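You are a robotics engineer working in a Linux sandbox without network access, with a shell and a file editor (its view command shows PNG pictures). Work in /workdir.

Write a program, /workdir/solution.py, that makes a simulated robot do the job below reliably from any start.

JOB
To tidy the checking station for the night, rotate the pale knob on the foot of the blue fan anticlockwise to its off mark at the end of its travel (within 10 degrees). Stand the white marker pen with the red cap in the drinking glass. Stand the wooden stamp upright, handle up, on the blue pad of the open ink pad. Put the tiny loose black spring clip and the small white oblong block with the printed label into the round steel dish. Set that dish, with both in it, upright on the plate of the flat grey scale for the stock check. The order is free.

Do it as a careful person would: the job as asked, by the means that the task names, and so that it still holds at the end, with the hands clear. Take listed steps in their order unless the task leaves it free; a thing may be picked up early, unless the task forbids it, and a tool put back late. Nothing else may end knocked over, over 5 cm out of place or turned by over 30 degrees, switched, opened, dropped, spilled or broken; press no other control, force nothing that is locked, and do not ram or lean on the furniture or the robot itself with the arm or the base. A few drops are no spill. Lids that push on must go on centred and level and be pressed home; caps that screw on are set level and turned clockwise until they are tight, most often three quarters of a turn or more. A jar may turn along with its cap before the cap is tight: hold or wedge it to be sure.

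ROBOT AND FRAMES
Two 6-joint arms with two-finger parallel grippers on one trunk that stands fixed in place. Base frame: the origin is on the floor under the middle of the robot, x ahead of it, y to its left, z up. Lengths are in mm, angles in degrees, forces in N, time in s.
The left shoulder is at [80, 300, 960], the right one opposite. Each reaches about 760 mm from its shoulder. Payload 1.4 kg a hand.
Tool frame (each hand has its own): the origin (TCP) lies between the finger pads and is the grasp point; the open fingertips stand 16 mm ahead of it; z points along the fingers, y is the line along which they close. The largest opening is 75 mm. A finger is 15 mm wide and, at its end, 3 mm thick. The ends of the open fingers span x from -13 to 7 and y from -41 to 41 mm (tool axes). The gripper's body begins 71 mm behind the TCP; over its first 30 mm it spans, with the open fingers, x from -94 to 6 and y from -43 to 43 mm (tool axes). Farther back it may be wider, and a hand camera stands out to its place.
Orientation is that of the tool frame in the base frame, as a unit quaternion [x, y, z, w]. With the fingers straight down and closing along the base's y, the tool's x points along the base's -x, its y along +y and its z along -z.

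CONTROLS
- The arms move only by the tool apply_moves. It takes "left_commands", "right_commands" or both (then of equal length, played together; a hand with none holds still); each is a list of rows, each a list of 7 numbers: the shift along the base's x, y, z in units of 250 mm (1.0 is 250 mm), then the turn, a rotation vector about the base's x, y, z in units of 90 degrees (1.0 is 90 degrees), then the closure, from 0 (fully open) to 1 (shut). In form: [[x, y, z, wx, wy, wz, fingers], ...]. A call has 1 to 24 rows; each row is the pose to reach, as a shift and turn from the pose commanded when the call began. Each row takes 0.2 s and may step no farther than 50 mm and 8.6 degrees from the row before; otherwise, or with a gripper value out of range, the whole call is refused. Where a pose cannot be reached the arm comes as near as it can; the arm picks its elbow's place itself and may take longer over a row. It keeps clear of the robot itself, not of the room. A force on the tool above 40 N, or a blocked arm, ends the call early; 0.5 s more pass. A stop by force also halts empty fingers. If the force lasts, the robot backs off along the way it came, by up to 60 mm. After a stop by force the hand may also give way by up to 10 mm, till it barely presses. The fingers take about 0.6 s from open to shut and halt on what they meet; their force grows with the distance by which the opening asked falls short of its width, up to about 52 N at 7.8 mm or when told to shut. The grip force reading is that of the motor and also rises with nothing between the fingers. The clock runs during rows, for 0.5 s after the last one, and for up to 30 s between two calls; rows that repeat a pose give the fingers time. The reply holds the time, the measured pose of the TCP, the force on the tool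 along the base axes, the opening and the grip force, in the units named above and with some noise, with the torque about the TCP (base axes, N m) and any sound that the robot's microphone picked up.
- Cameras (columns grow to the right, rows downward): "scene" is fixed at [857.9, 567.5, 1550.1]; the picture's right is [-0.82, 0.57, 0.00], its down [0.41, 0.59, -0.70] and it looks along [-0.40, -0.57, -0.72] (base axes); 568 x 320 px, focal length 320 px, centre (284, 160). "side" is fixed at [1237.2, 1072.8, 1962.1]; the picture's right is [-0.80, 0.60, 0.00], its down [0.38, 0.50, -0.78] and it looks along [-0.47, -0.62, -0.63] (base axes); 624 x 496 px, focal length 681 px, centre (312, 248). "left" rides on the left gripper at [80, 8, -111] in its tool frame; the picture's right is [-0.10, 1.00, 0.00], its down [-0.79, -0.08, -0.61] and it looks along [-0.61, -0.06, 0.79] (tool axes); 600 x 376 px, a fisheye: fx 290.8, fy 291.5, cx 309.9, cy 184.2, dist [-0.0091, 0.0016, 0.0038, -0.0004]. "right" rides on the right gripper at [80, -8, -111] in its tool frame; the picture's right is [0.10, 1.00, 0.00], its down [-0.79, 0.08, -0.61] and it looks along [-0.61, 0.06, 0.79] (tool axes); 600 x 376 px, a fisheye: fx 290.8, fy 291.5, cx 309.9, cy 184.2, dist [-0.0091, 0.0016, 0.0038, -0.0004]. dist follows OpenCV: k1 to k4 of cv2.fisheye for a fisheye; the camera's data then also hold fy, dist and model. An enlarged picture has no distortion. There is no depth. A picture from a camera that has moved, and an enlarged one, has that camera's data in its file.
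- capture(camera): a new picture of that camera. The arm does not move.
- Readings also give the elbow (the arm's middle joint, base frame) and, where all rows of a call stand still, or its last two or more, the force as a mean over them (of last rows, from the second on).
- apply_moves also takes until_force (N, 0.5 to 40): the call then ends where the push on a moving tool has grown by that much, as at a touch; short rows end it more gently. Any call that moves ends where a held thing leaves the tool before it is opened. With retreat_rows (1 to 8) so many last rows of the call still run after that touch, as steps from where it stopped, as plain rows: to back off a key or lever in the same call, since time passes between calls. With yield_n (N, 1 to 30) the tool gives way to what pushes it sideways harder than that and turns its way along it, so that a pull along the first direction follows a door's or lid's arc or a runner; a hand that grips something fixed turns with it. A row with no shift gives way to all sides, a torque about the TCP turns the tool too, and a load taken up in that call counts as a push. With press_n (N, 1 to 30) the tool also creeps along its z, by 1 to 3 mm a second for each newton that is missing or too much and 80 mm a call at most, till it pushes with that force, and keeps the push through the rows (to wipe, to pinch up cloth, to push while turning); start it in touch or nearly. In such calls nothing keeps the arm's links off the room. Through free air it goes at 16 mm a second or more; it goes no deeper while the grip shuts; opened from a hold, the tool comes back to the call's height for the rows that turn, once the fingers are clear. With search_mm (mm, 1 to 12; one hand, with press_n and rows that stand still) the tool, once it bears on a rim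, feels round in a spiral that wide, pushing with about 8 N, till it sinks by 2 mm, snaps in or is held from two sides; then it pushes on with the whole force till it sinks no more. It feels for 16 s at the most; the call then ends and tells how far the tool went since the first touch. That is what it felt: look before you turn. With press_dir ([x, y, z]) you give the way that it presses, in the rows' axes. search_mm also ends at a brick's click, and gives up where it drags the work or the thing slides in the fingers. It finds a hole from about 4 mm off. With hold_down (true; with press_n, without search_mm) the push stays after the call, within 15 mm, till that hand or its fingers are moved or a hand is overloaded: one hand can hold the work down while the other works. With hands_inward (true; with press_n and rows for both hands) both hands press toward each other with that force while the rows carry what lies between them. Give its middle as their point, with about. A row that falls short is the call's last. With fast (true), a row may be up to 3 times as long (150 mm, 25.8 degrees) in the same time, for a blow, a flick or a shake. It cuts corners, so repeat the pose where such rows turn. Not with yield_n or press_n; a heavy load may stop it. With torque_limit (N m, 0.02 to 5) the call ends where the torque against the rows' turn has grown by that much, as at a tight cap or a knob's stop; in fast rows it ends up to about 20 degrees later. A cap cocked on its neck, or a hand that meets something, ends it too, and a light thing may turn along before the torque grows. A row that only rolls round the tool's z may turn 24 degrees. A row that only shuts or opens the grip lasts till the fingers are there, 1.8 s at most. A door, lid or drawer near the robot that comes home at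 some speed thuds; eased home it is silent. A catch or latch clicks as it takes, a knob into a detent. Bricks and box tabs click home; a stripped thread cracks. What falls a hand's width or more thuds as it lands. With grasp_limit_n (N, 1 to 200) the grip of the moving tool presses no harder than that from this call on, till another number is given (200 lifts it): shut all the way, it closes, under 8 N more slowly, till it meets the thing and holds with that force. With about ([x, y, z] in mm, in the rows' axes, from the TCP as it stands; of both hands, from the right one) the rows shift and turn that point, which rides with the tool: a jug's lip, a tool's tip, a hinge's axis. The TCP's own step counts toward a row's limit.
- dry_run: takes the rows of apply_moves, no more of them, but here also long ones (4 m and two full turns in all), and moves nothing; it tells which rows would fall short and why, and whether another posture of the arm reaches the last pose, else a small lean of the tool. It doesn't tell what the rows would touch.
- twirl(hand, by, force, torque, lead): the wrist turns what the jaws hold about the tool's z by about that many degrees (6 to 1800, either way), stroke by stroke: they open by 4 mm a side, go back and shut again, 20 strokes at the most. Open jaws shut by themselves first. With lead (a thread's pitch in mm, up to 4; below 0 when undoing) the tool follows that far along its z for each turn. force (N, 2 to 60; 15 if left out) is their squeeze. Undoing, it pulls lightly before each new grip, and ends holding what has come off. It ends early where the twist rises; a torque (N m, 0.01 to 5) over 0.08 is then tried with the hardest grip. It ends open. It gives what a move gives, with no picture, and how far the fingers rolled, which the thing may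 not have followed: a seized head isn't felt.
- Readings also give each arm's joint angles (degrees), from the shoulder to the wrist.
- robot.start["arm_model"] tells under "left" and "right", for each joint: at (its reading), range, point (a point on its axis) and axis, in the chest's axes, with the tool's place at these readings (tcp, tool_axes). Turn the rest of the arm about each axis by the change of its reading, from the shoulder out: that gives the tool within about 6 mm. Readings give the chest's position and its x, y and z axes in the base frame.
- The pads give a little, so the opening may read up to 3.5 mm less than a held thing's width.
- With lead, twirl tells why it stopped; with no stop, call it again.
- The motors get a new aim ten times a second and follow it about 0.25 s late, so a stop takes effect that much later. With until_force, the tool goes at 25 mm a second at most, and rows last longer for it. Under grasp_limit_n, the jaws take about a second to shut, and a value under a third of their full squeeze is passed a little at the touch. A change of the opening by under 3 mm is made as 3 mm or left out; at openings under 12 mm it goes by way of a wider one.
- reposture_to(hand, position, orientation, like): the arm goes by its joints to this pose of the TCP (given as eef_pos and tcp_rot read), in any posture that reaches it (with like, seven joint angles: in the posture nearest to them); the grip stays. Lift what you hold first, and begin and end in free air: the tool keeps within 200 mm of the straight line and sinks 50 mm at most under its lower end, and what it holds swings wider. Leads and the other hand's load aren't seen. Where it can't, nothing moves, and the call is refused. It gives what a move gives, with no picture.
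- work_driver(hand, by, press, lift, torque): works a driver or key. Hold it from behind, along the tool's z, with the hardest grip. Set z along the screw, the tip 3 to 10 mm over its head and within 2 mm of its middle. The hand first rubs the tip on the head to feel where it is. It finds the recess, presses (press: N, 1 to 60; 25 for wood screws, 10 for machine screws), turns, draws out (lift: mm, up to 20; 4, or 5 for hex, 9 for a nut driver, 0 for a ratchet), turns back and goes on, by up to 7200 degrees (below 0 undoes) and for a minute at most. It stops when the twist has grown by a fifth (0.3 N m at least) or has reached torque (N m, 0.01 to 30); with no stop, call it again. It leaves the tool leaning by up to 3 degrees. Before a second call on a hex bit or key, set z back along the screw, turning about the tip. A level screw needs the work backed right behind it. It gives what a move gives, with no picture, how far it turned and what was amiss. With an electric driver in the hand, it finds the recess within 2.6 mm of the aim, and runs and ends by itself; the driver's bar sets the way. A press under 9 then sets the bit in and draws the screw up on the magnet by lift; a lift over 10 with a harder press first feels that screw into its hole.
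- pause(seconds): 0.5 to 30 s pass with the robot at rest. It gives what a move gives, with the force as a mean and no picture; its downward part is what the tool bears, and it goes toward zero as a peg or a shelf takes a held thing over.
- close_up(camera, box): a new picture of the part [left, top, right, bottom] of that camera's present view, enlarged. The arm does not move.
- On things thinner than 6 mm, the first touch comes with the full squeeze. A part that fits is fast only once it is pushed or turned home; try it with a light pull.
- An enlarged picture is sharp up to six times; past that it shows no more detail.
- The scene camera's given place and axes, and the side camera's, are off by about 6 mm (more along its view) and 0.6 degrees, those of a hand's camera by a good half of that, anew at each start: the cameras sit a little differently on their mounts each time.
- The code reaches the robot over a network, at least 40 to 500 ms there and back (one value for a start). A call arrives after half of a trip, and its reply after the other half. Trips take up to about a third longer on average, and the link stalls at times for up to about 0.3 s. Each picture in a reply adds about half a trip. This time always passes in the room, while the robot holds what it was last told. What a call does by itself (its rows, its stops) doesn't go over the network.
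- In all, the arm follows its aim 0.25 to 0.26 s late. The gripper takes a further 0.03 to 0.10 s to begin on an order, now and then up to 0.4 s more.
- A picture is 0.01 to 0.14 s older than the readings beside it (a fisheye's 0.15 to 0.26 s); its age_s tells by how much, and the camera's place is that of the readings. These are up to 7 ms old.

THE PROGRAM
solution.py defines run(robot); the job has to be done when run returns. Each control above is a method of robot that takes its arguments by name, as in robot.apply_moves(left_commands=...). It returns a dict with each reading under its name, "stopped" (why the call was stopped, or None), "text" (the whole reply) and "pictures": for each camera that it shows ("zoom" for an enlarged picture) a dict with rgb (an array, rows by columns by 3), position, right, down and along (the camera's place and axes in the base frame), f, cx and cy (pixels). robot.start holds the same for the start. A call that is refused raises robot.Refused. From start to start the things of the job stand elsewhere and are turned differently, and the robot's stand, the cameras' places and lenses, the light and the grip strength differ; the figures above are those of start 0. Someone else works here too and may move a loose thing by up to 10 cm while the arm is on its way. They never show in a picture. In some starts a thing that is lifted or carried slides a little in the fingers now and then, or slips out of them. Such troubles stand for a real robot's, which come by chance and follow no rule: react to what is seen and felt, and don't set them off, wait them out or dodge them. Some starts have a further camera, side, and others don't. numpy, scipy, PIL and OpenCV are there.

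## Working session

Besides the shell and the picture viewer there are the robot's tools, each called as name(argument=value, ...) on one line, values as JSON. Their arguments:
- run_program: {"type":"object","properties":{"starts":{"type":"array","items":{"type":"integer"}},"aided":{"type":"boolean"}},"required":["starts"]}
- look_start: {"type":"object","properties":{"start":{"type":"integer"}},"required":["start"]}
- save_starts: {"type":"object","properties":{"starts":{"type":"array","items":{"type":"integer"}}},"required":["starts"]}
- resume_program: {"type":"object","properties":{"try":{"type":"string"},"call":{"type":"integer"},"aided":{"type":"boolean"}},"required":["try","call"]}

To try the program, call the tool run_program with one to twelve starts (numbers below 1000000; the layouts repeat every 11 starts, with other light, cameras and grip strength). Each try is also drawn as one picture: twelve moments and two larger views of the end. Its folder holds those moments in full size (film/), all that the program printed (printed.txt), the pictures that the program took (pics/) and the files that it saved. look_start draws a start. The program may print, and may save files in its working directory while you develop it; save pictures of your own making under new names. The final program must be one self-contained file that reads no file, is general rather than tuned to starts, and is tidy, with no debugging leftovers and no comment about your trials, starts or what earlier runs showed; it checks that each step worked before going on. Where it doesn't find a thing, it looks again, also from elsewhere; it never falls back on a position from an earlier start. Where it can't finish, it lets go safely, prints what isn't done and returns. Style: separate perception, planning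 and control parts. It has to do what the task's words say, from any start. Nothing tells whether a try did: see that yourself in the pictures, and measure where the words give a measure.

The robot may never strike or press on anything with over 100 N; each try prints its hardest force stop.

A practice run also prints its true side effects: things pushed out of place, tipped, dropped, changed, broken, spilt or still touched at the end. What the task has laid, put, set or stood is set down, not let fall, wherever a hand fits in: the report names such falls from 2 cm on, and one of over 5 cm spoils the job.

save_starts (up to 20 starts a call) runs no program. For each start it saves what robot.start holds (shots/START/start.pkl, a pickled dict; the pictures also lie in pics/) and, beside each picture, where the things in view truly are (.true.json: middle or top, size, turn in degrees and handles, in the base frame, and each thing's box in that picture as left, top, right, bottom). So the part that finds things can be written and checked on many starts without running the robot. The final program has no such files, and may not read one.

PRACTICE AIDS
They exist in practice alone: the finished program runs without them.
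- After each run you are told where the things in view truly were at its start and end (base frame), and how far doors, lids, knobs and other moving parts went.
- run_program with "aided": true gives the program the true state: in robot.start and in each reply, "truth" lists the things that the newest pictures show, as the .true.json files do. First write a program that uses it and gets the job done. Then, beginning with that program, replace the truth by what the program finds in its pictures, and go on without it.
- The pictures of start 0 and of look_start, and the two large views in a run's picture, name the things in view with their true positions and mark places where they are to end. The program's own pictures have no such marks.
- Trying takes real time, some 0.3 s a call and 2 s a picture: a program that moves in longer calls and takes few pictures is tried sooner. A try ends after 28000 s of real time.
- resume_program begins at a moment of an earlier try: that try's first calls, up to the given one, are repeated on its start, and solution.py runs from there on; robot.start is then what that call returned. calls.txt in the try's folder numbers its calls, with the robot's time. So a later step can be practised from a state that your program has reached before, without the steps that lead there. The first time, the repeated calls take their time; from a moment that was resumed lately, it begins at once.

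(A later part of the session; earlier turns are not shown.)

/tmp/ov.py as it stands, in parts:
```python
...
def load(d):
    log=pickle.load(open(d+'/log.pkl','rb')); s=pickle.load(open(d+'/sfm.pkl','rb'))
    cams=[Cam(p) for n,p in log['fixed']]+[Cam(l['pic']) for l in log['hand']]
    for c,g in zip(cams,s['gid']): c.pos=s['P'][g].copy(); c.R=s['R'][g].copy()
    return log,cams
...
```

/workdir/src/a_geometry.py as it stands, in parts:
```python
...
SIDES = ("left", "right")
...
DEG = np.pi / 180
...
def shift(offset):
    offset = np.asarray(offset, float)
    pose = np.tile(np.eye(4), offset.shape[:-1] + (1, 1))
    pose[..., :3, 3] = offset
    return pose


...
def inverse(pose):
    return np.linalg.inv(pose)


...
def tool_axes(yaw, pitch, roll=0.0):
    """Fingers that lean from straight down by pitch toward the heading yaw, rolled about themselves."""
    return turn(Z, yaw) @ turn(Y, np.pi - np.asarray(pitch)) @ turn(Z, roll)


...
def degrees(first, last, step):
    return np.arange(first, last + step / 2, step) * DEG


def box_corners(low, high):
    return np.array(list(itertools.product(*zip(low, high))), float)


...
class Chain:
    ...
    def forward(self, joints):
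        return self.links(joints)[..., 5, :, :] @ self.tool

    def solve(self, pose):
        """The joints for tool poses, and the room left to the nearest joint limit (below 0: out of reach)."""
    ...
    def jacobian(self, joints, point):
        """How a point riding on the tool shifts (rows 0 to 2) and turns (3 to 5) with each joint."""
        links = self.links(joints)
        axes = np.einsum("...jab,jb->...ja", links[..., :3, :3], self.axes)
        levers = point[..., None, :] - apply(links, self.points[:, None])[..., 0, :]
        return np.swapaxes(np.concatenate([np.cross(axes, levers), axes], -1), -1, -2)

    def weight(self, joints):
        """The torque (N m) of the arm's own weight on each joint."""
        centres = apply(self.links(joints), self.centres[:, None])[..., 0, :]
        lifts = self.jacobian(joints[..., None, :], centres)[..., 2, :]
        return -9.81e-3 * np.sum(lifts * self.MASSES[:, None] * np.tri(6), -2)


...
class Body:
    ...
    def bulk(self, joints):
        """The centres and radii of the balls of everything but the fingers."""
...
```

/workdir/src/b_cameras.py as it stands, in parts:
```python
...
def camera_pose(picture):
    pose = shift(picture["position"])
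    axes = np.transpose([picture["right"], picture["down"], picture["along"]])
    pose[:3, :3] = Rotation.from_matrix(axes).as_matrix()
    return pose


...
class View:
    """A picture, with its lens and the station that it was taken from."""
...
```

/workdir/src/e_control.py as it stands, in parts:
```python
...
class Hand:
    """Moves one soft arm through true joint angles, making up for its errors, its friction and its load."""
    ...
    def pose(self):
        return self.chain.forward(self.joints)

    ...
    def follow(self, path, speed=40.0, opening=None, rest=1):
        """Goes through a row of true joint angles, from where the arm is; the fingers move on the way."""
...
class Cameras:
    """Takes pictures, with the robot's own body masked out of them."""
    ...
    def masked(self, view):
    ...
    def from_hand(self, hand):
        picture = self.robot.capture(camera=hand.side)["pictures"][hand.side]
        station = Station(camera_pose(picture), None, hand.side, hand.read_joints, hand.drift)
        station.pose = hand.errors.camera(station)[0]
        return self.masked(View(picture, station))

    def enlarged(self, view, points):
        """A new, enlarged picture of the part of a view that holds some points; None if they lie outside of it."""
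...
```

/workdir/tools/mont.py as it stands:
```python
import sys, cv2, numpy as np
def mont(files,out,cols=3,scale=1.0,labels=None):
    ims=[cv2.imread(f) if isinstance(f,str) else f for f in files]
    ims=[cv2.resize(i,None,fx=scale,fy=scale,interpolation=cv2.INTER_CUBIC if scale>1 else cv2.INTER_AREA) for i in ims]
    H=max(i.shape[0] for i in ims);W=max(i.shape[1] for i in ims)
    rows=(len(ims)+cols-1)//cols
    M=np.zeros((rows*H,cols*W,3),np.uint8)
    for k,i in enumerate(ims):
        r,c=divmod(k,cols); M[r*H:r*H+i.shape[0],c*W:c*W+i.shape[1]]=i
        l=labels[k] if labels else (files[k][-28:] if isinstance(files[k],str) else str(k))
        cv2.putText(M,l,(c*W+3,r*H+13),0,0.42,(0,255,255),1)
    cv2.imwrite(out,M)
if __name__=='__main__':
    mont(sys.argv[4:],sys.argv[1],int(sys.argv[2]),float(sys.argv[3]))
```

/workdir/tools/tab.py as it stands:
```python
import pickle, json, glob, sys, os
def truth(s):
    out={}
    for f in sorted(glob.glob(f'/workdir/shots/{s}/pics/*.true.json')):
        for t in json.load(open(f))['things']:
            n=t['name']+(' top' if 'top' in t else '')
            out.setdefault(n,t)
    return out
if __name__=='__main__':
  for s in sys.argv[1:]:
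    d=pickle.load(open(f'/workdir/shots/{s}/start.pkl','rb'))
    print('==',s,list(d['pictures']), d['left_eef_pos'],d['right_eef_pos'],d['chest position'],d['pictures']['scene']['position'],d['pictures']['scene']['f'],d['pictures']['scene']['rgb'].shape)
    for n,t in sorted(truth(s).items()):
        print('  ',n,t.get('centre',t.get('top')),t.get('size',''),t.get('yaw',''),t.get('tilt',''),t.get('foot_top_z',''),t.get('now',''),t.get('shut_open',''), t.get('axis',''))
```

View /workdir/start0/pics/000_scene.png

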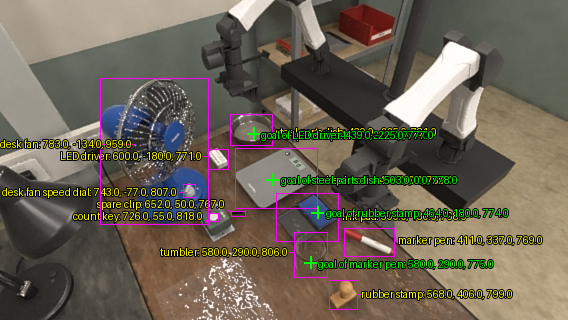

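View /workdir/start0/pics/000_side.png

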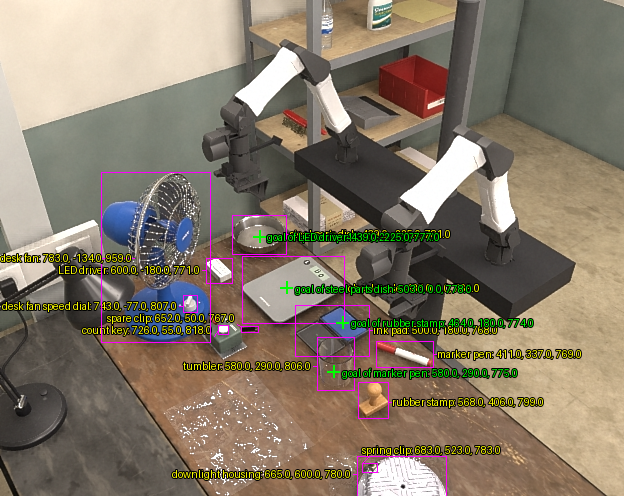

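```bash
cd /workdir; python tools/tab.py 0 1; ls v; ls runs/005_start0 runs/005_start0/pics | head -60; cat shots/0/pics/000_scene.true.json | head -c 3000
```

```text
== 0 ['scene', 'right', 'left', 'side'] [392.9, 299.0, 889.5] [396.4, -300.2, 884.3] [-0.1, 0.1, 960.0] [ 857.9  567.5 1550.1] 320.0 (320, 568, 3)
   LED driver [600.0, -180.0, 771.0] [74.0, 36.0, 22.0] -90.0 0 [760.0, 782.0]   
   check scale [485.0, 0.0, 769.0] [170.0, 220.0, 18.0] -90.0 0 [760.0, 778.0]   
   check scale pan top [503.0, 0.0, 778.0] [146.0, 140.0] -90.0     
   check scale tare button [399.0, -55.0, 779.0]     -0.0 [0.0, 2.0] [0.0, 0.0, -1.0]
   count key [726.0, 55.0, 818.0]     -0.0 [0.0, 7.0] [0.0, 0.0, -1.0]
   desk fan [783.0, -134.0, 959.0] [268.0, 220.0, 399.0] -145.0 0 [760.0, 1159.0]   
   desk fan speed dial [743.0, -77.0, 807.0]     80.0 [0.0, 120.0] [0.0, 0.0, -1.0]
   downlight housing [665.0, 600.0, 780.0] [172.0, 172.0, 40.0] -77.0 0 [760.0, 800.0]   
   ink pad [500.0, 180.0, 768.0] [110.0, 144.0, 16.0] -90.0 0 [760.0, 776.0]   
   ink pad top [464.0, 180.0, 774.0] [96.0, 58.0] -90.0     
   marker pen [411.0, 337.0, 769.0] [135.0, 20.0, 18.0] -64.0 0 [760.0, 778.0]   
   rubber stamp [568.0, 406.0, 799.0] [62.0, 32.0, 78.0] -4.0 0 [760.0, 838.0]   
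   spare clip [652.0, 50.0, 767.0] [26.0, 14.0, 31.0] -90.0 90 [760.0, 774.0]   
   spring clip [683.0, 523.0, 783.0]     -0.0 [0.0, 145.0] [-0.97, -0.22, 0.0]
   steel parts dish [439.0, -225.0, 781.0] [150.0, 146.0, 42.0] -134.0 0 [760.0, 802.0]   
   tumbler [580.0, 290.0, 806.0] [80.0, 78.0, 92.0] -95.0 0 [760.0, 852.0]   
== 1 ['scene', 'right', 'left', 'side'] [398.0, 297.8, 885.3] [399.1, -299.6, 884.6] [0.0, -0.0, 960.0] [ 944.   462.4 1455.9] 349.6 (320, 568, 3)
   LED driver [572.0, -198.0, 771.0] [74.0, 36.0, 22.0] 103.0 0 [760.0, 782.0]   
   check scale [485.0, -50.0, 769.0] [170.0, 220.0, 18.0] -90.0 0 [760.0, 778.0]   
   check scale pan top [503.0, -50.0, 778.0] [146.0, 140.0] -90.0     
   check scale tare button [399.0, -105.0, 779.0]     -0.0 [0.0, 2.0] [0.0, 0.0, -1.0]
   desk fan [783.0, -184.0, 959.0] [268.0, 220.0, 399.0] -145.0 0 [760.0, 1159.0]   
   desk fan speed dial [743.0, -127.0, 807.0]     80.0 [0.0, 120.0] [0.0, 0.0, -1.0]
   downlight housing [665.0, 550.0, 780.0] [172.0, 172.0, 40.0] -77.0 0 [760.0, 800.0]   
   housing's polybag [682.0, 538.0, 775.0]       
   ink pad [517.0, 114.0, 768.0] [110.0, 144.0, 16.0] -88.0 0 [760.0, 776.0]   
   ink pad top [481.0, 113.0, 774.0] [96.0, 58.0] -88.0     
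   marker pen [410.0, 225.0, 769.0] [135.0, 20.0, 18.0] -171.0 0 [760.0, 778.0]   
   rubber stamp [528.0, 242.0, 799.0] [62.0, 32.0, 78.0] -83.0 0 [760.0, 838.0]   
   spare clip [652.0, 0.0, 767.0] [26.0, 14.0, 31.0] -90.0 90 [760.0, 774.0]   
   spring clip [683.0, 473.0, 783.0]     -0.0 [0.0, 145.0] [-0.97, -0.22, 0.0]
   steel parts dish [428.0, -282.0, 781.0] [150.0, 146.0, 42.0] 170.0 0 [760.0, 802.0]   
   tumbler [702.0, 205.0, 806.0] [80.0, 78.0, 92.0] -127.0 0 [760.0, 852.0]   
a.png
scene.png
side.png
runs/005_start0:
calls.txt
film
film.png
log.pkl
out.txt
pics
printed.txt
solution.py

runs/005_start0/pics:
000_left.json
000_left.png
000_right.json
000_right.png
000_scene.json
000_scene.png
000_side.json
000_side.png
003_right.json
003_right.png
004_zoom.json
004_zoom.png
007_right.json
007_right.png
008_zoom.json
008_zoom.png
010_right.json
010_right.png
011_zoom.json
011_zoom.png
013_right.json
013_right.png
014_zoom.json
014_zoom.png
017_right.json
017_right.png
018_zoom.json
018_zoom.png
020_right.json
020_right.png
021_zoom.json
021_zoom.png
025_left.json
025_left.png
026_zoom.json
026_zoom.png
029_left.json
029_left.png
030_zoom.json
030_zoom.png
031_left.json
031_left.png
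032_zoom.json
032_zoom.png
034_left.json
034_left.png
035_zoom.json
035_zoom.png
{"time_s": 0.0, "things": [{"name": "desk fan speed dial", "centre": [743.0, -77.0, 807.0], "handles": [[743.0, -77.0, 806.0]], "moves": "turns", "axis": [0.0, 0.0, -1.0], "pivot": [743.0, -77.0, 796.0], "now": 80.0, "shut_open": [0.0, 120.0], "box": [183, 184, 195, 197]}, {"name": "marker pen", "centre": [411.0, 337.0, 769.0], "size": [135.0, 20.0, 18.0], "yaw": -64.0, "tilt": 0, "foot_top_z": [760.0, 778.0], "box": [344, 228, 394, 256]}, {"name": "tumbler", "centre": [580.0, 290.0, 806.0], "size": [80.0, 78.0, 92.0], "yaw": -95.0, "tilt": 0, "foot_top_z": [760.0, 852.0], "box": [294, 232, 327, 277]}, {"name": "rubber stamp", "centre": [568.0, 406.0, 799.0], "size": [62.0, 32.0, 78.0], "yaw": -4.0, "tilt": 0, "foot_top_z": [760.0, 838.0], "handles": [[568.0, 406.0, 821.0]], "box": [329, 280, 357, 309]}, {"name": "ink pad", "top": [464.0, 180.0, 774.0], "size": [96.0, 58.0], "yaw": -90.0}, {"name": "spare clip", "centre": [652.0, 50.0, 767.0], "size": [26.0, 14.0, 31.0], "yaw": -90.0, "tilt": 90, "foot_top_z": [760.0, 774.0], "box": [231, 211, 245, 216]}, {"name": "steel parts dish", "centre": [439.0, -225.0, 781.0], "size": [150.0, 146.0, 42.0], "yaw": -134.0, "tilt": 0, "foot_top_z": [760.0, 802.0], "box": [230, 114, 272, 145]}, {"name": "LED driver", "centre": [600.0, -180.0, 771.0], "size": [74.0, 36.0, 22.0], "yaw": -90.0, "tilt": 0, "foot_top_z": [760.0, 782.0], "box": [208, 149, 228, 169]}, {"name": "check scale pan", "top": [503.0, 0.0, 778.0], "size": [146.0, 140.0], "yaw": -90.0}, {"name": "ink pad", "centre": [500.0, 180.0, 768.0], "size": [110.0, 144.0, 16.0], "yaw": -90.0, "tilt": 0, "foot_top_z": [760.0, 776.0], "box": [276, 193, 338, 241]}, {"name": "check scale tare button",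 "centre": [399.0, -55.0, 779.0], "handles": [[399.0, -55.0, 781.0]], "moves": "slides", "axis": [0.0, 0.0, -1.0], "now": -0.0, "shut_open": [0.0, 2.0]}, {"name": "check scale", "centre": [485.0, 0.0, 769.0], "size": [170.0, 220.0, 18.0], "yaw": -90.0, "tilt": 0, "foot_top_z": [760.0, 778.0], "box": [235, 148, 317, 208]}, {"name": "spring clip", "centre": [683.0, 523.0, 783.0], "handles": [[684.0, 519.0, 777.0]], "moves": "turns", "axis": [-0.97, -0.22, 0.0], "pivot": [680.0, 534.0, 797.0], "now": -0.0, "shut_open": [0.0, 145.0]}, {"name": "count key", "centre": [726.0, 55.0, 818.0], "handles": [[726.0, 55.0, 821.0]], "moves": "slides", "axis": [0.0, 0.0, -1.0], "now": -0.0, "shut_open": [0.0, 7.0], "box": [209, 213, 218, 221]}, {"name": "downlight housing", "centre": [665.0, 600.0, 780.0], "size": [172.0, 172.0, 40.0], "yaw": -77.0, "tilt": 0, "foot_top_z": [760.0, 800.0]}, {"name": "desk fan", "centre": [783.0, -134.0, 959.0], "size": [268.0, 220.0, 399.0], "yaw": -145.0, "tilt": 0, "foot_top_z": [760.0, 1159.0], "handles": [[780.0, -130.0, 897.0]], "box": [100, 78, 208, 224]}]}
```

```bash
cd /workdir; python tools/mont.py v/a.png 4 0.66 runs/005_start0/pics/{008,011,014,018,021,026,030,032}_zoom.png; python tools/mont.py v/b.png 3 0.85 runs/005_start0/pics/{007_right,010_right,013_right,017_right,020_right,025_left,029_left,031_left,034_left}.png
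```

```text
(no output)
```

View /workdir/v/a.png

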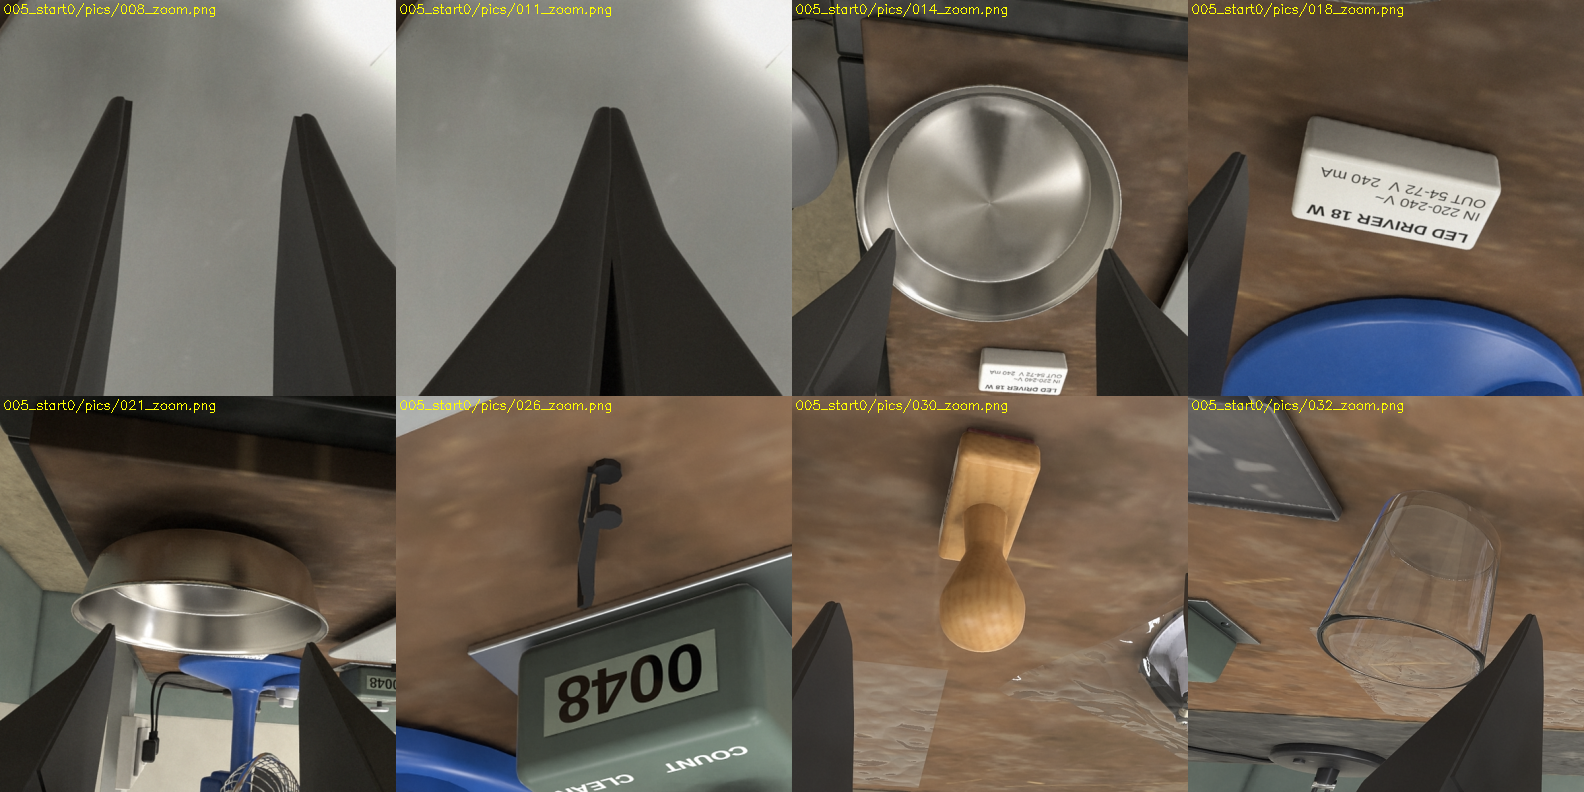

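View /workdir/v/b.png

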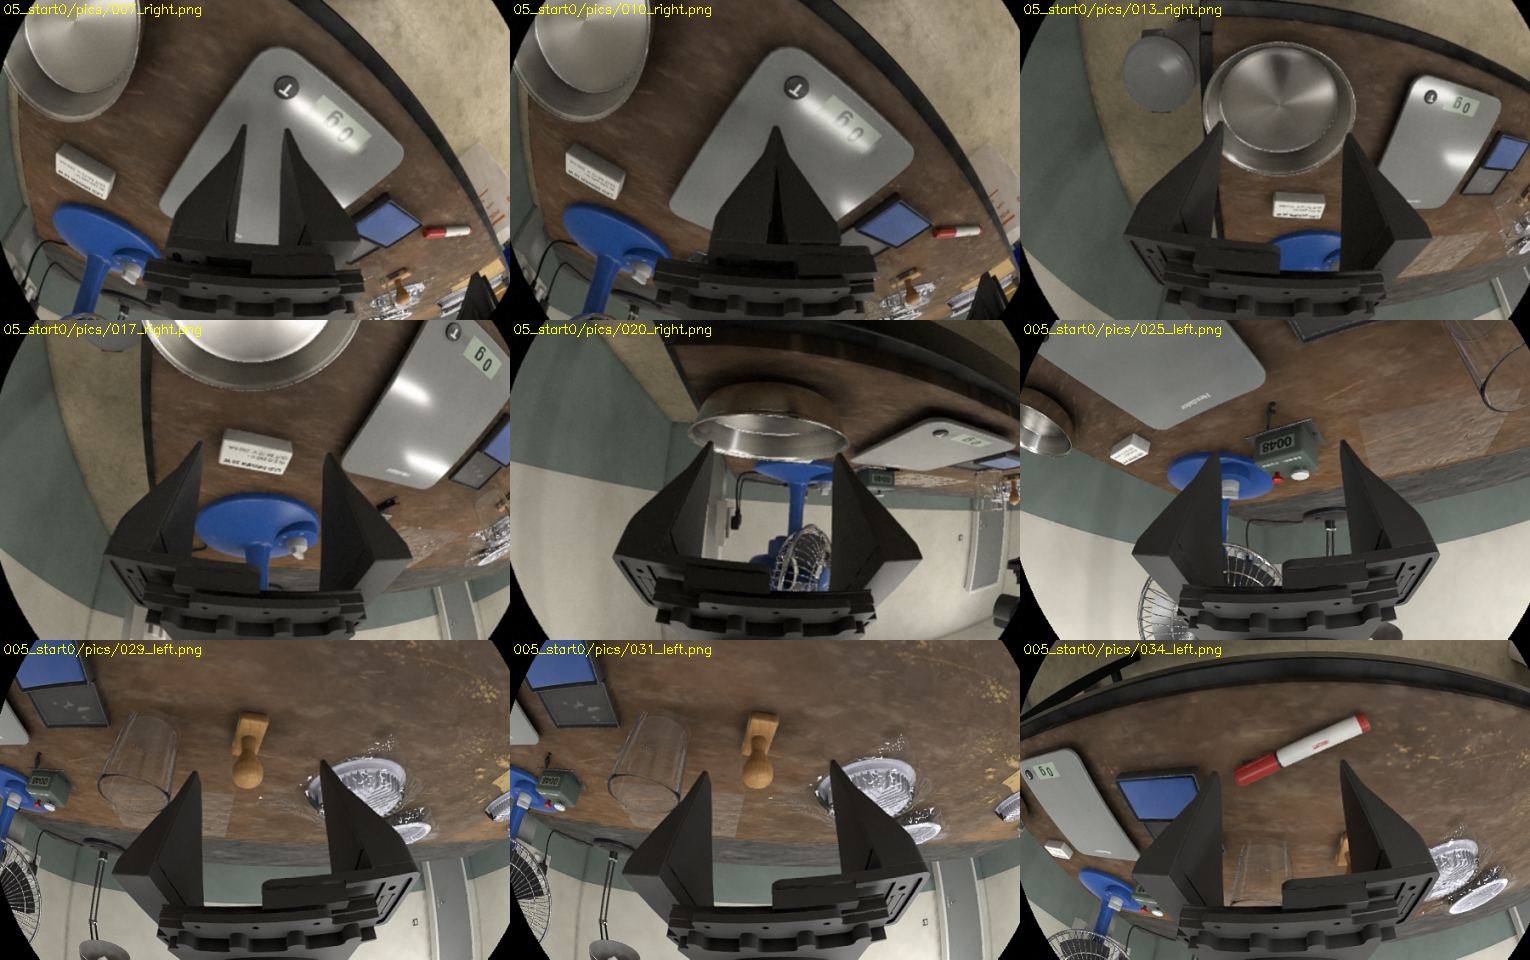

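```bash
cd /workdir; python - <<'E'
import re
s=open('src/a_geometry.py').read()
s=s.replace("np.concatenate([np.cross(axes, levers), axes], -1), -1, -2)","np.concatenate(np.broadcast_arrays(np.cross(axes, levers), axes), -1), -1, -2)")
open('src/a_geometry.py','w').write(s)
E
mkdir -p dev
cat > build.py <<'E'
"""build.py [dev file ...]: writes lib.py (all sources) and solution.py (sources plus dev hooks, if any)."""
import glob, sys
text = "\n\n".join(open(f).read().strip("\n") + "\n" for f in sorted(glob.glob("/workdir/src/*.py")))
open("/workdir/tools/lib.py", "w").write(text)
if sys.argv[1:] != ["lib"]:
    for name in sys.argv[1:]:
        text += "\n\n" + open(f"/workdir/dev/{name}.py").read()
    open("/workdir/solution.py", "w").write(text)
compile(text, "solution.py", "exec")
E
python build.py lib
cat > /tmp/t1.py <<'E'
import sys,pickle,time; sys.path.insert(0,'/workdir/tools')
from lib import *
np.set_printoptions(precision=2,suppress=True,linewidth=160)
class R: pass
for s in (0,1,2,3):
    r=R(); r.start=pickle.load(open(f'/workdir/shots/{s}/start.pkl','rb'))
    for side in SIDES:
        h=Hand(r,side)
        print(s,side,np.degrees(h.read_joints),np.array(r.start[side+'_joint angles'])[h.chain.live], h.lens[:3,3], np.degrees(Rotation.from_matrix(h.lens[:3,:3]).as_rotvec()))
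print(h.chain.weight(h.joints), h.pose)
print(tool_axes(0,45*DEG)); print(h.lens)
t=time.time(); P=shift(np.random.rand(5000,3)*100+[500,-300,800])@tool_axes(np.random.rand(5000)-.5,np.random.rand(5000)); j,room=h.solve(P); print(time.time()-t,(room>0).mean(), np.abs(h.chain.forward(j)-P)[room>0].max())
t=time.time(); c,rad=h.body.bulk(j); print(c.shape,time.time()-t)
E
python /tmp/t1.py
```

```text
0 left [ 0.45 26.58 92.61 61.84 90.46 -0.24] [ 0.4 26.6 92.6 61.8 90.4 -0.3] [  81.11    8.43 -110.69] [-28.41 -31.55  91.7 ]
0 right [ 0.14 26.8  93.33 59.99 90.34 -0.2 ] [ 0.2 26.8 93.4 60.  90.4 -0.2] [  80.17   -7.48 -110.3 ] [-30.52 -27.84  80.92]
1 left [ 0.23 26.74 93.13 59.9  89.66 -0.22] [ 0.3 26.7 93.1 59.9 89.7 -0.3] [  79.92    7.3  -110.77] [-28.46 -31.32  91.9 ]
1 right [ 0.26 26.78 93.19 59.58 90.34 -0.2 ] [ 0.3 26.7 93.2 59.6 90.3 -0.2] [  80.88   -8.31 -110.8 ] [-30.57 -27.74  81.11]
2 left [-0.16 26.62 93.16 59.87 89.54 -0.27] [-0.1 26.7 93.1 59.9 89.6 -0.2] [  79.45    7.86 -110.75] [-28.47 -31.39  91.78]
2 right [-0.36 26.76 93.25 59.76 90.34 -0.25] [-0.3 26.8 93.3 59.8 90.4 -0.3] [  80.24   -8.22 -110.48] [-30.51 -27.82  81.04]
3 left [ 0.24 26.8  93.19 60.01 90.46 -0.22] [ 0.3 26.8 93.3 60.  90.5 -0.2] [  80.67    8.84 -110.63] [-28.41 -31.3   91.96]
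3 right [-0.33 26.77 93.21 59.56 90.34 -0.22] [-0.3 26.8 93.2 59.5 90.4 -0.3] [  79.9    -7.72 -110.6 ] [-30.54 -27.71  81.11]
[-0.    8.69  4.86  0.01 -0.    0.  ] [[  -1.      0.     -0.01  395.52]
 [   0.      1.     -0.01 -303.18]
 [   0.01   -0.01   -1.    881.1 ]
 [   0.      0.      0.      1.  ]]
[[-0.71  0.    0.71  0.  ]
 [ 0.    1.    0.    0.  ]
 [-0.71  0.   -0.71  0.  ]
 [ 0.    0.    0.    1.  ]]
[[   0.1    -0.79   -0.61   79.9 ]
 [   1.      0.08    0.06   -7.72]
 [   0.     -0.61    0.79 -110.6 ]
 [   0.      0.      0.      1.  ]]
0.014402389526367188 0.8974 0.054607713053883344
(5000, 50, 3) 0.02883625030517578
```

```bash
cd /workdir; cat > /tmp/t2.py <<'E'
import sys,pickle,time; sys.path.insert(0,'/workdir/tools')
from lib import *
np.set_printoptions(precision=2,suppress=True,linewidth=160)
for s in (0,1,11):
    L=pickle.load(open(f'/workdir/runs/004_start{s}/log.pkl','rb'))
    for side in SIDES:
        out=[]
        for e in L['hand']:
            if e['h']!=side: continue
            T=shift(e['p']); T[:3,:3]=e['R']
            m=inverse(T)@camera_pose(e['pic'])
            out.append(np.r_[m[:3,3],np.degrees(Rotation.from_matrix(m[:3,:3]).as_rotvec())])
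        out=np.array(out); st=L['start']
        T=shift(st[side+'_eef_pos']); T[:3,:3]=Rotation.from_quat(st[side+'_tcp_rot']).as_matrix()
        m=inverse(T)@camera_pose(st['pictures'][side])
        print(s,side,np.median(out,0),out.std(0),'start',m[:3,3],np.degrees(Rotation.from_matrix(m[:3,:3]).as_rotvec()))
print({k:v for k,v in st['pictures']['left'].items() if k!='rgb'}); print(st['left_eef_pos'],st['left_tcp_rot'], st['arm_model']['left'])
E
python /tmp/t2.py; cat runs/004_start0/solution.py | head -50
```

```text
0 left [  81.      8.23 -111.06  -28.47  -31.41   91.73] [0.33 0.7  0.35 0.07 0.08 0.06] start [  81.11    8.43 -110.69] [-28.41 -31.55  91.7 ]
0 right [  80.16   -7.56 -110.38  -30.53  -27.76   81.04] [0.31 0.33 0.18 0.06 0.06 0.03] start [  80.17   -7.48 -110.3 ] [-30.52 -27.84  80.92]
1 left [  79.96    7.62 -110.52  -28.41  -31.39   91.76] [0.26 0.5  0.2  0.06 0.06 0.05] start [  79.92    7.3  -110.77] [-28.46 -31.32  91.9 ]
1 right [  80.77   -7.96 -110.8   -30.57  -27.73   81.13] [0.23 0.29 0.23 0.06 0.06 0.05] start [  80.88   -8.31 -110.8 ] [-30.57 -27.74  81.11]
11 left [  81.02    8.36 -110.88  -28.43  -31.36   91.66] [0.4  0.51 0.24 0.05 0.08 0.04] start [  80.89    8.69 -110.69] [-28.26 -31.42  91.65]
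11 right [  80.17   -7.76 -110.39  -30.56  -27.66   81.04] [0.32 0.25 0.17 0.05 0.09 0.07] start [  80.1    -7.67 -110.96] [-30.4  -27.77  80.96]
{'position': array([ 314. ,  308.4, 1004.4]), 'right': array([0.11, 0.99, 0.  ]), 'down': array([ 0.8 , -0.09,  0.6 ]), 'along': array([ 0.59, -0.06, -0.8 ]), 'f': 290.8, 'cx': 309.9, 'cy': 184.2, 'fy': 291.5, 'dist': array([-0.01,  0.  ,  0.  , -0.  ]), 'model': 'fisheye', 'age_s': 0.206}
[392.8, 299.8, 892.2] [0.005, 1.0, 0.004, -0.009] {'at': [0.28, 26.44, 0.0, 92.22, 62.4, 90.37, -0.28], 'range': [[-148.0, 173.0], [-88.0, 118.0], [0.0, 0.0], [2.0, 175.0], [-88.0, 88.0], [2.0, 178.0], [-118.0, 118.0]], 'point': [[60.0, 300.0, -40.9], [80.0, 299.9, 0.0], [80.0, 299.9, 0.0], [197.5, 299.3, 236.4], [441.3, 298.1, 171.5], [479.4, 298.0, 96.8], [439.3, 298.4, 62.3]], 'axis': [[0.0, 0.0, -1.0], [0.0049, 1.0, 0.0], [0.0, 0.0, 0.0], [0.0049, 1.0, 0.0], [0.0049, 1.0, 0.0], [0.9998, -0.0049, -0.0184], [0.0184, -0.0066, 0.9998]], 'slides': [False, False, False, False, False, False, False], 'tcp': [392.9, 299.7, -67.9], 'tool_axes': [[-0.9998, 0.0098, 0.0185], [0.0099, 0.9999, 0.0064], [-0.0184, 0.0066, -0.9998]]}
import sys; sys.path.insert(0,'/workdir/tools')
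from dev import *
def run(robot):
    s=robot.start; c=s['pictures']['scene']
    A={'left':Arm(robot,'left'),'right':Arm(robot,'right')}
    T={t['name']+(' top' if 'top' in t else ''):t for t in s['truth']}
    log=dict(hand=[],fixed=[],start=s)
    A['left'].joint([200,600,1000],tool(60,20)); A['right'].joint([250,-450,1000],tool(-35,20))
    sc=np.array(T['check scale']['centre'])
    for cam in ('scene','side'):
        if cam not in s['pictures']: continue
        c=s['pictures'][cam]
        for p in ([0,-200],[180,-150],[0,50],[200,100],[0,300],[200,350]):
            try: log['fixed'].append((cam,zoom(robot,cam,c,[sc[0]+p[0],sc[1]+p[1],760],230)))
            except Exception as e: print(e)
        for p,w in (([298,-134,200],380),([258,-77,40],110)):
            try: log['fixed'].append((cam,zoom(robot,cam,c,sc+p,w)))
            except Exception as e: print(e)
    rng=np.random.default_rng(1)
    for h,sg in (('left',1),('right',-1)):
        a=A[h]; n=0
        a.joint([400,sg*250,980],tool(0,20))
        while n<26:
            p=np.array([rng.uniform(330,sc[0]+(150 if sg>0 else 60)),rng.uniform(-20,420) if sg>0 else rng.uniform(-330,50),rng.uniform(900,1020)])
            if sg>0 and p[0]>sc[0]+60 and p[1]<150: continue
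            az=np.degrees(np.arctan2(p[1]-sg*300,p[0]-60))
            R=tool(az+rng.uniform(-25,25),rng.uniform(-5,45))@rodr([0,0,1],rng.uniform(-1.3,1.3))
            q,e=a.k.ik(p,R,a.qc)
            if e>1 or (p+R@[88,0,-119])[2]<900: continue
            a.joint(p,R,hold=2); n+=1
            pic=robot.capture(camera=h)['pictures'][h]
            log['hand'].append(dict(h=h,p=a.p,R=a.R,q=a.q,pc=a.pc,Rc=a.Rc,pic=pic,f=a.f,w=a.w))
            print(h,a.p,*a.err(),a.f)
        a.joint([250,sg*450,1000],tool(sg*35,20))
    pickle.dump(log,open('log.pkl','wb'))
```

```bash
cd /workdir; cat > dev/survey.py <<'E'
import pickle, time
def run(robot):
    log = open("log.txt", "w")
    np.set_printoptions(precision=2, suppress=True, linewidth=160)
    hands = {side: Hand(robot, side) for side in SIDES}
    cameras = Cameras(robot, hands)
    def pose_for(side, x, y, z, yaw, pitch, roll):
        s = 1 if side == "left" else -1
        return shift([x, s * y, z]) @ tool_axes(s * yaw * DEG, pitch * DEG, s * roll * DEG)
    def go(hand, pose):
        joints, room = hand.solve(pose)
        t = time.time()
        hand.follow(np.linspace(hand.joints, joints, 10)[1:], 45)
        print(hand.side, "room", round(np.degrees(room)), "miss", hand.pose[:3, 3] - pose[:3, 3], np.degrees(hand.joints - joints), hand.drift, round(time.time() - t, 1), file=log)
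    PARK = (230, 430, 1000, 35, 20, 0)
    SURVEY = [(400, 300, 920, 0, -10, 0), (440, 380, 950, 0, 15, -55), (500, 230, 980, -15, 30, 10), (400, 120, 950, -60, 20, -20), (420, 60, 930, 20, 20, 70), (340, 200, 930, -20, 0, 60)]
    views = {side: [] for side in SIDES}
    go(hands["right"], pose_for("right", *PARK))
    for side, hand in hands.items():
        for p in SURVEY:
            go(hand, pose_for(side, *p))
            views[side].append(cameras.from_hand(hand))
        go(hand, pose_for(side, *PARK))
    cameras.overview = cameras.masked(View(robot.capture(camera="scene")["pictures"]["scene"], cameras.overview.station))
    tiles = []
    for x in (400, 640):
        for y in (-330, -90, 150, 390):
            v = cameras.enlarged(cameras.overview, box_corners((x - 130, y - 130, BENCH), (x + 130, y + 130, BENCH + 40)))
            if v: tiles.append(v)
    pickle.dump(dict(start=robot.start, hands={s: [(v.rgb, v.station.read, v.station.joints, v.station.drift) for v in views[s]] for s in SIDES},
                     state={s: (h.read_joints, h.drift) for s, h in hands.items()}), open("log.pkl", "wb"))
    log.close()
E
python - <<'E'
s=open('/workdir/dev/survey.py').read()
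# record every reply so that perception can be replayed offline
s=s.replace("def run(robot):\n","""class Recorder:
    def __init__(self, robot):
        self.robot, self.start, self.Refused, self.calls = robot, robot.start, robot.Refused, []
    def __getattr__(self, name):
        def call(**k):
            r = getattr(self.robot, name)(**k)
            self.calls.append((name, k, r))
            return r
        return call
def run(robot):
    robot = Recorder(robot)
""")
i=s.index("    pickle.dump(")
s=s[:i]+"    pickle.dump((robot.start, robot.calls), open('log.pkl','wb'))\n    log.close()\n"
open('/workdir/dev/survey.py','w').write(s)
E
python build.py survey
```

```text
(no output)
```

run_program(starts=[0], aided=true)

```text
start 0: the program ran to its end; ended at 50 s after 36 calls; force stops 0; side effects: none; picture: runs/006_start0/film.png
truly, at the start (base frame, mm): desk fan speed dial middle [743.0, -77.0, 807.0], turned to 80.0 degrees (shut 0.0, open 120.0); marker pen middle [411.0, 337.0, 769.0], turned -64.0 degrees; tumbler middle [580.0, 290.0, 806.0], turned -95.0 degrees; rubber stamp middle [568.0, 406.0, 799.0], turned -4.0 degrees; ink pad top [464.0, 180.0, 774.0], turned -90.0 degrees; spare clip middle [652.0, 50.0, 767.0], turned -90.0 degrees; steel parts dish middle [439.0, -225.0, 781.0], turned -134.0 degrees; LED driver middle [600.0, -180.0, 771.0], turned -90.0 degrees; check scale pan top [503.0, 0.0, 778.0], turned -90.0 degrees; ink pad middle [500.0, 180.0, 768.0], turned -90.0 degrees; check scale tare button middle [399.0, -55.0, 779.0], slid to -0.0 (shut 0.0, open 2.0); check scale middle [485.0, 0.0, 769.0], turned -90.0 degrees; spring clip middle [683.0, 523.0, 783.0], turned to -0.0 degrees (shut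 0.0, open 145.0); count key middle [726.0, 55.0, 818.0], slid to -0.0 (shut 0.0, open 7.0); downlight housing middle [665.0, 600.0, 780.0], turned -77.0 degrees; desk fan middle [783.0, -134.0, 959.0], turned -145.0 degrees
truly, at the end (base frame, mm): desk fan speed dial middle [743.0, -77.0, 807.0], turned to 80.0 degrees (shut 0.0, open 120.0); marker pen middle [411.0, 337.0, 769.0], turned -64.0 degrees; tumbler middle [580.0, 290.0, 806.0], turned -95.0 degrees; rubber stamp middle [568.0, 406.0, 799.0], turned -4.0 degrees; ink pad top [464.0, 180.0, 774.0], turned -90.0 degrees; spare clip middle [652.0, 50.0, 767.0], turned -90.0 degrees; steel parts dish middle [439.0, -225.0, 781.0], turned -134.0 degrees; LED driver middle [600.0, -180.0, 771.0], turned -90.0 degrees; check scale pan top [503.0, 0.0, 778.0], turned -90.0 degrees; ink pad middle [500.0, 180.0, 768.0], turned -90.0 degrees
truly, parts that move: desk fan speed dial turns from 0 (shut) to 120 (open) degrees: 80 at the start, 80 to 80 on the way, 80 at the end; check scale tare button slides from 0 (shut) to 2 (open) mm: -0 at the start, -0 to -0 on the way, -0 at the end; spring clip turns from 0 (shut) to 145 (open) degrees: -0 at the start, -0 to -0 on the way, -0 at the end; count key slides from 0 (shut) to 7 (open) mm: -0 at the start, -0 to -0 on the way, -0 at the end; spring clip turns from 0 (shut) to 145 (open) degrees: -0 at the start, -0 to -0 on the way, -0 at the end; spring clip turns from 0 (shut) to 145 (open) degrees: -0 at the start, -0 to -0 on the way, -0 at the end; clear key slides from 0 (shut) to 7 (open) mm: -0 at the start, -0 to -0 on the way, -0 at the end; desk fan vanes turns from 0 (shut) to 180 (open) degrees: 55246.2 at the start, 55246.2 to 126234 on the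 way, 126234 at the end
```

```bash
cd /workdir; cat runs/006_start0/log.txt; python tools/mont.py v/a.png 4 0.66 $(ls runs/006_start0/pics/*_{left,right}.png | grep -v /000_) $(ls runs/006_start0/pics/*zoom.png); cat runs/006_start0/pics/003_left.json 2>/dev/null | head -c 600
```

```text
right room 24 miss [-2.13  1.13  0.34] [-0.11 -0.69  0.37  0.13 -0.07 -0.25] [-1. -1.  1.  1. -1. -1.] 5.7
left room 8 miss [-0.32 -0.77 -0.35] [ 0.04 -0.15  0.3  -0.25 -0.17  0.08] [-1.  1. -1.  1. -1.  1.] 3.4
left room 31 miss [-0.13 -0.4  -2.02] [-0.04  0.13  0.3  -0.33 -0.27 -0.29] [-1. -1.  1. -1. -1.  1.] 5.2
left room 29 miss [0.11 1.04 2.12] [-0.08 -0.02 -0.44  0.42  0.15 -0.01] [ 1.   -0.94 -1.   -1.    1.   -1.  ] 6.5
left room 32 miss [-0.81  0.7   1.17] [-0.21 -0.11 -0.09  0.33 -0.37  0.07] [ 1. -1.  1.  1. -1.  1.] 3.9
left room 22 miss [-0.12  0.33  0.15] [-0.06 -0.05  0.03  0.03 -0.13 -0.12] [ 1.  1. -1.  1.  1.  1.] 3.9
left room 23 miss [-2.33  1.56 -1.17] [-0.2  -0.16  0.47  0.11 -0.28 -0.31] [-1. -1.  1.  1. -1. -1.] 4.1
left room 24 miss [ 1.33 -0.14  0.26] [ 0.16 -0.36  0.26 -0.53 -0.14 -0.12] [-1. -1.  1. -1. -1.  1.] 7.3
right room 8 miss [ 0.12 -1.82  1.33] [-0.22  0.24 -0.62  0.61  0.09 -0.35] [ 1.  1. -1.  1.  1.  1.] 5.4
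right room 31 miss [-0.72  0.06 -1.19] [ 0.02  0.24 -0.1   0.25  0.05 -0.19] [-1. -1.  1. -1. -1.  1.] 5.4
right room 29 miss [-0.45 -0.73 -0.54] [-0.02 -0.17  0.37 -0.24  0.18  0.04] [ 1. -1. -1. -1.  1. -1.] 7.0
right room 32 miss [ 0.26 -0.88 -0.81] [-0.05  0.25 -0.19  0.23  0.24  0.16] [ 1. -1.  1.  1. -1.  1.] 4.0
right room 22 miss [-0.75 -0.37 -0.04] [-0.02 -0.08  0.11  0.1  -0.15 -0.06] [ 1.  1. -1.  1.  1.  1.] 3.8
right room 23 miss [-1.24 -1.02 -0.68] [-0.04  0.02  0.18  0.15  0.06  0.01] [-1. -1.  1.  1. -1. -1.] 4.0
right room 24 miss [1.5  0.08 0.  ] [ 0.33 -0.18  0.19 -0.46  0.13  0.11] [-1. -1.  1. -1. -1.  1.] 7.8
```

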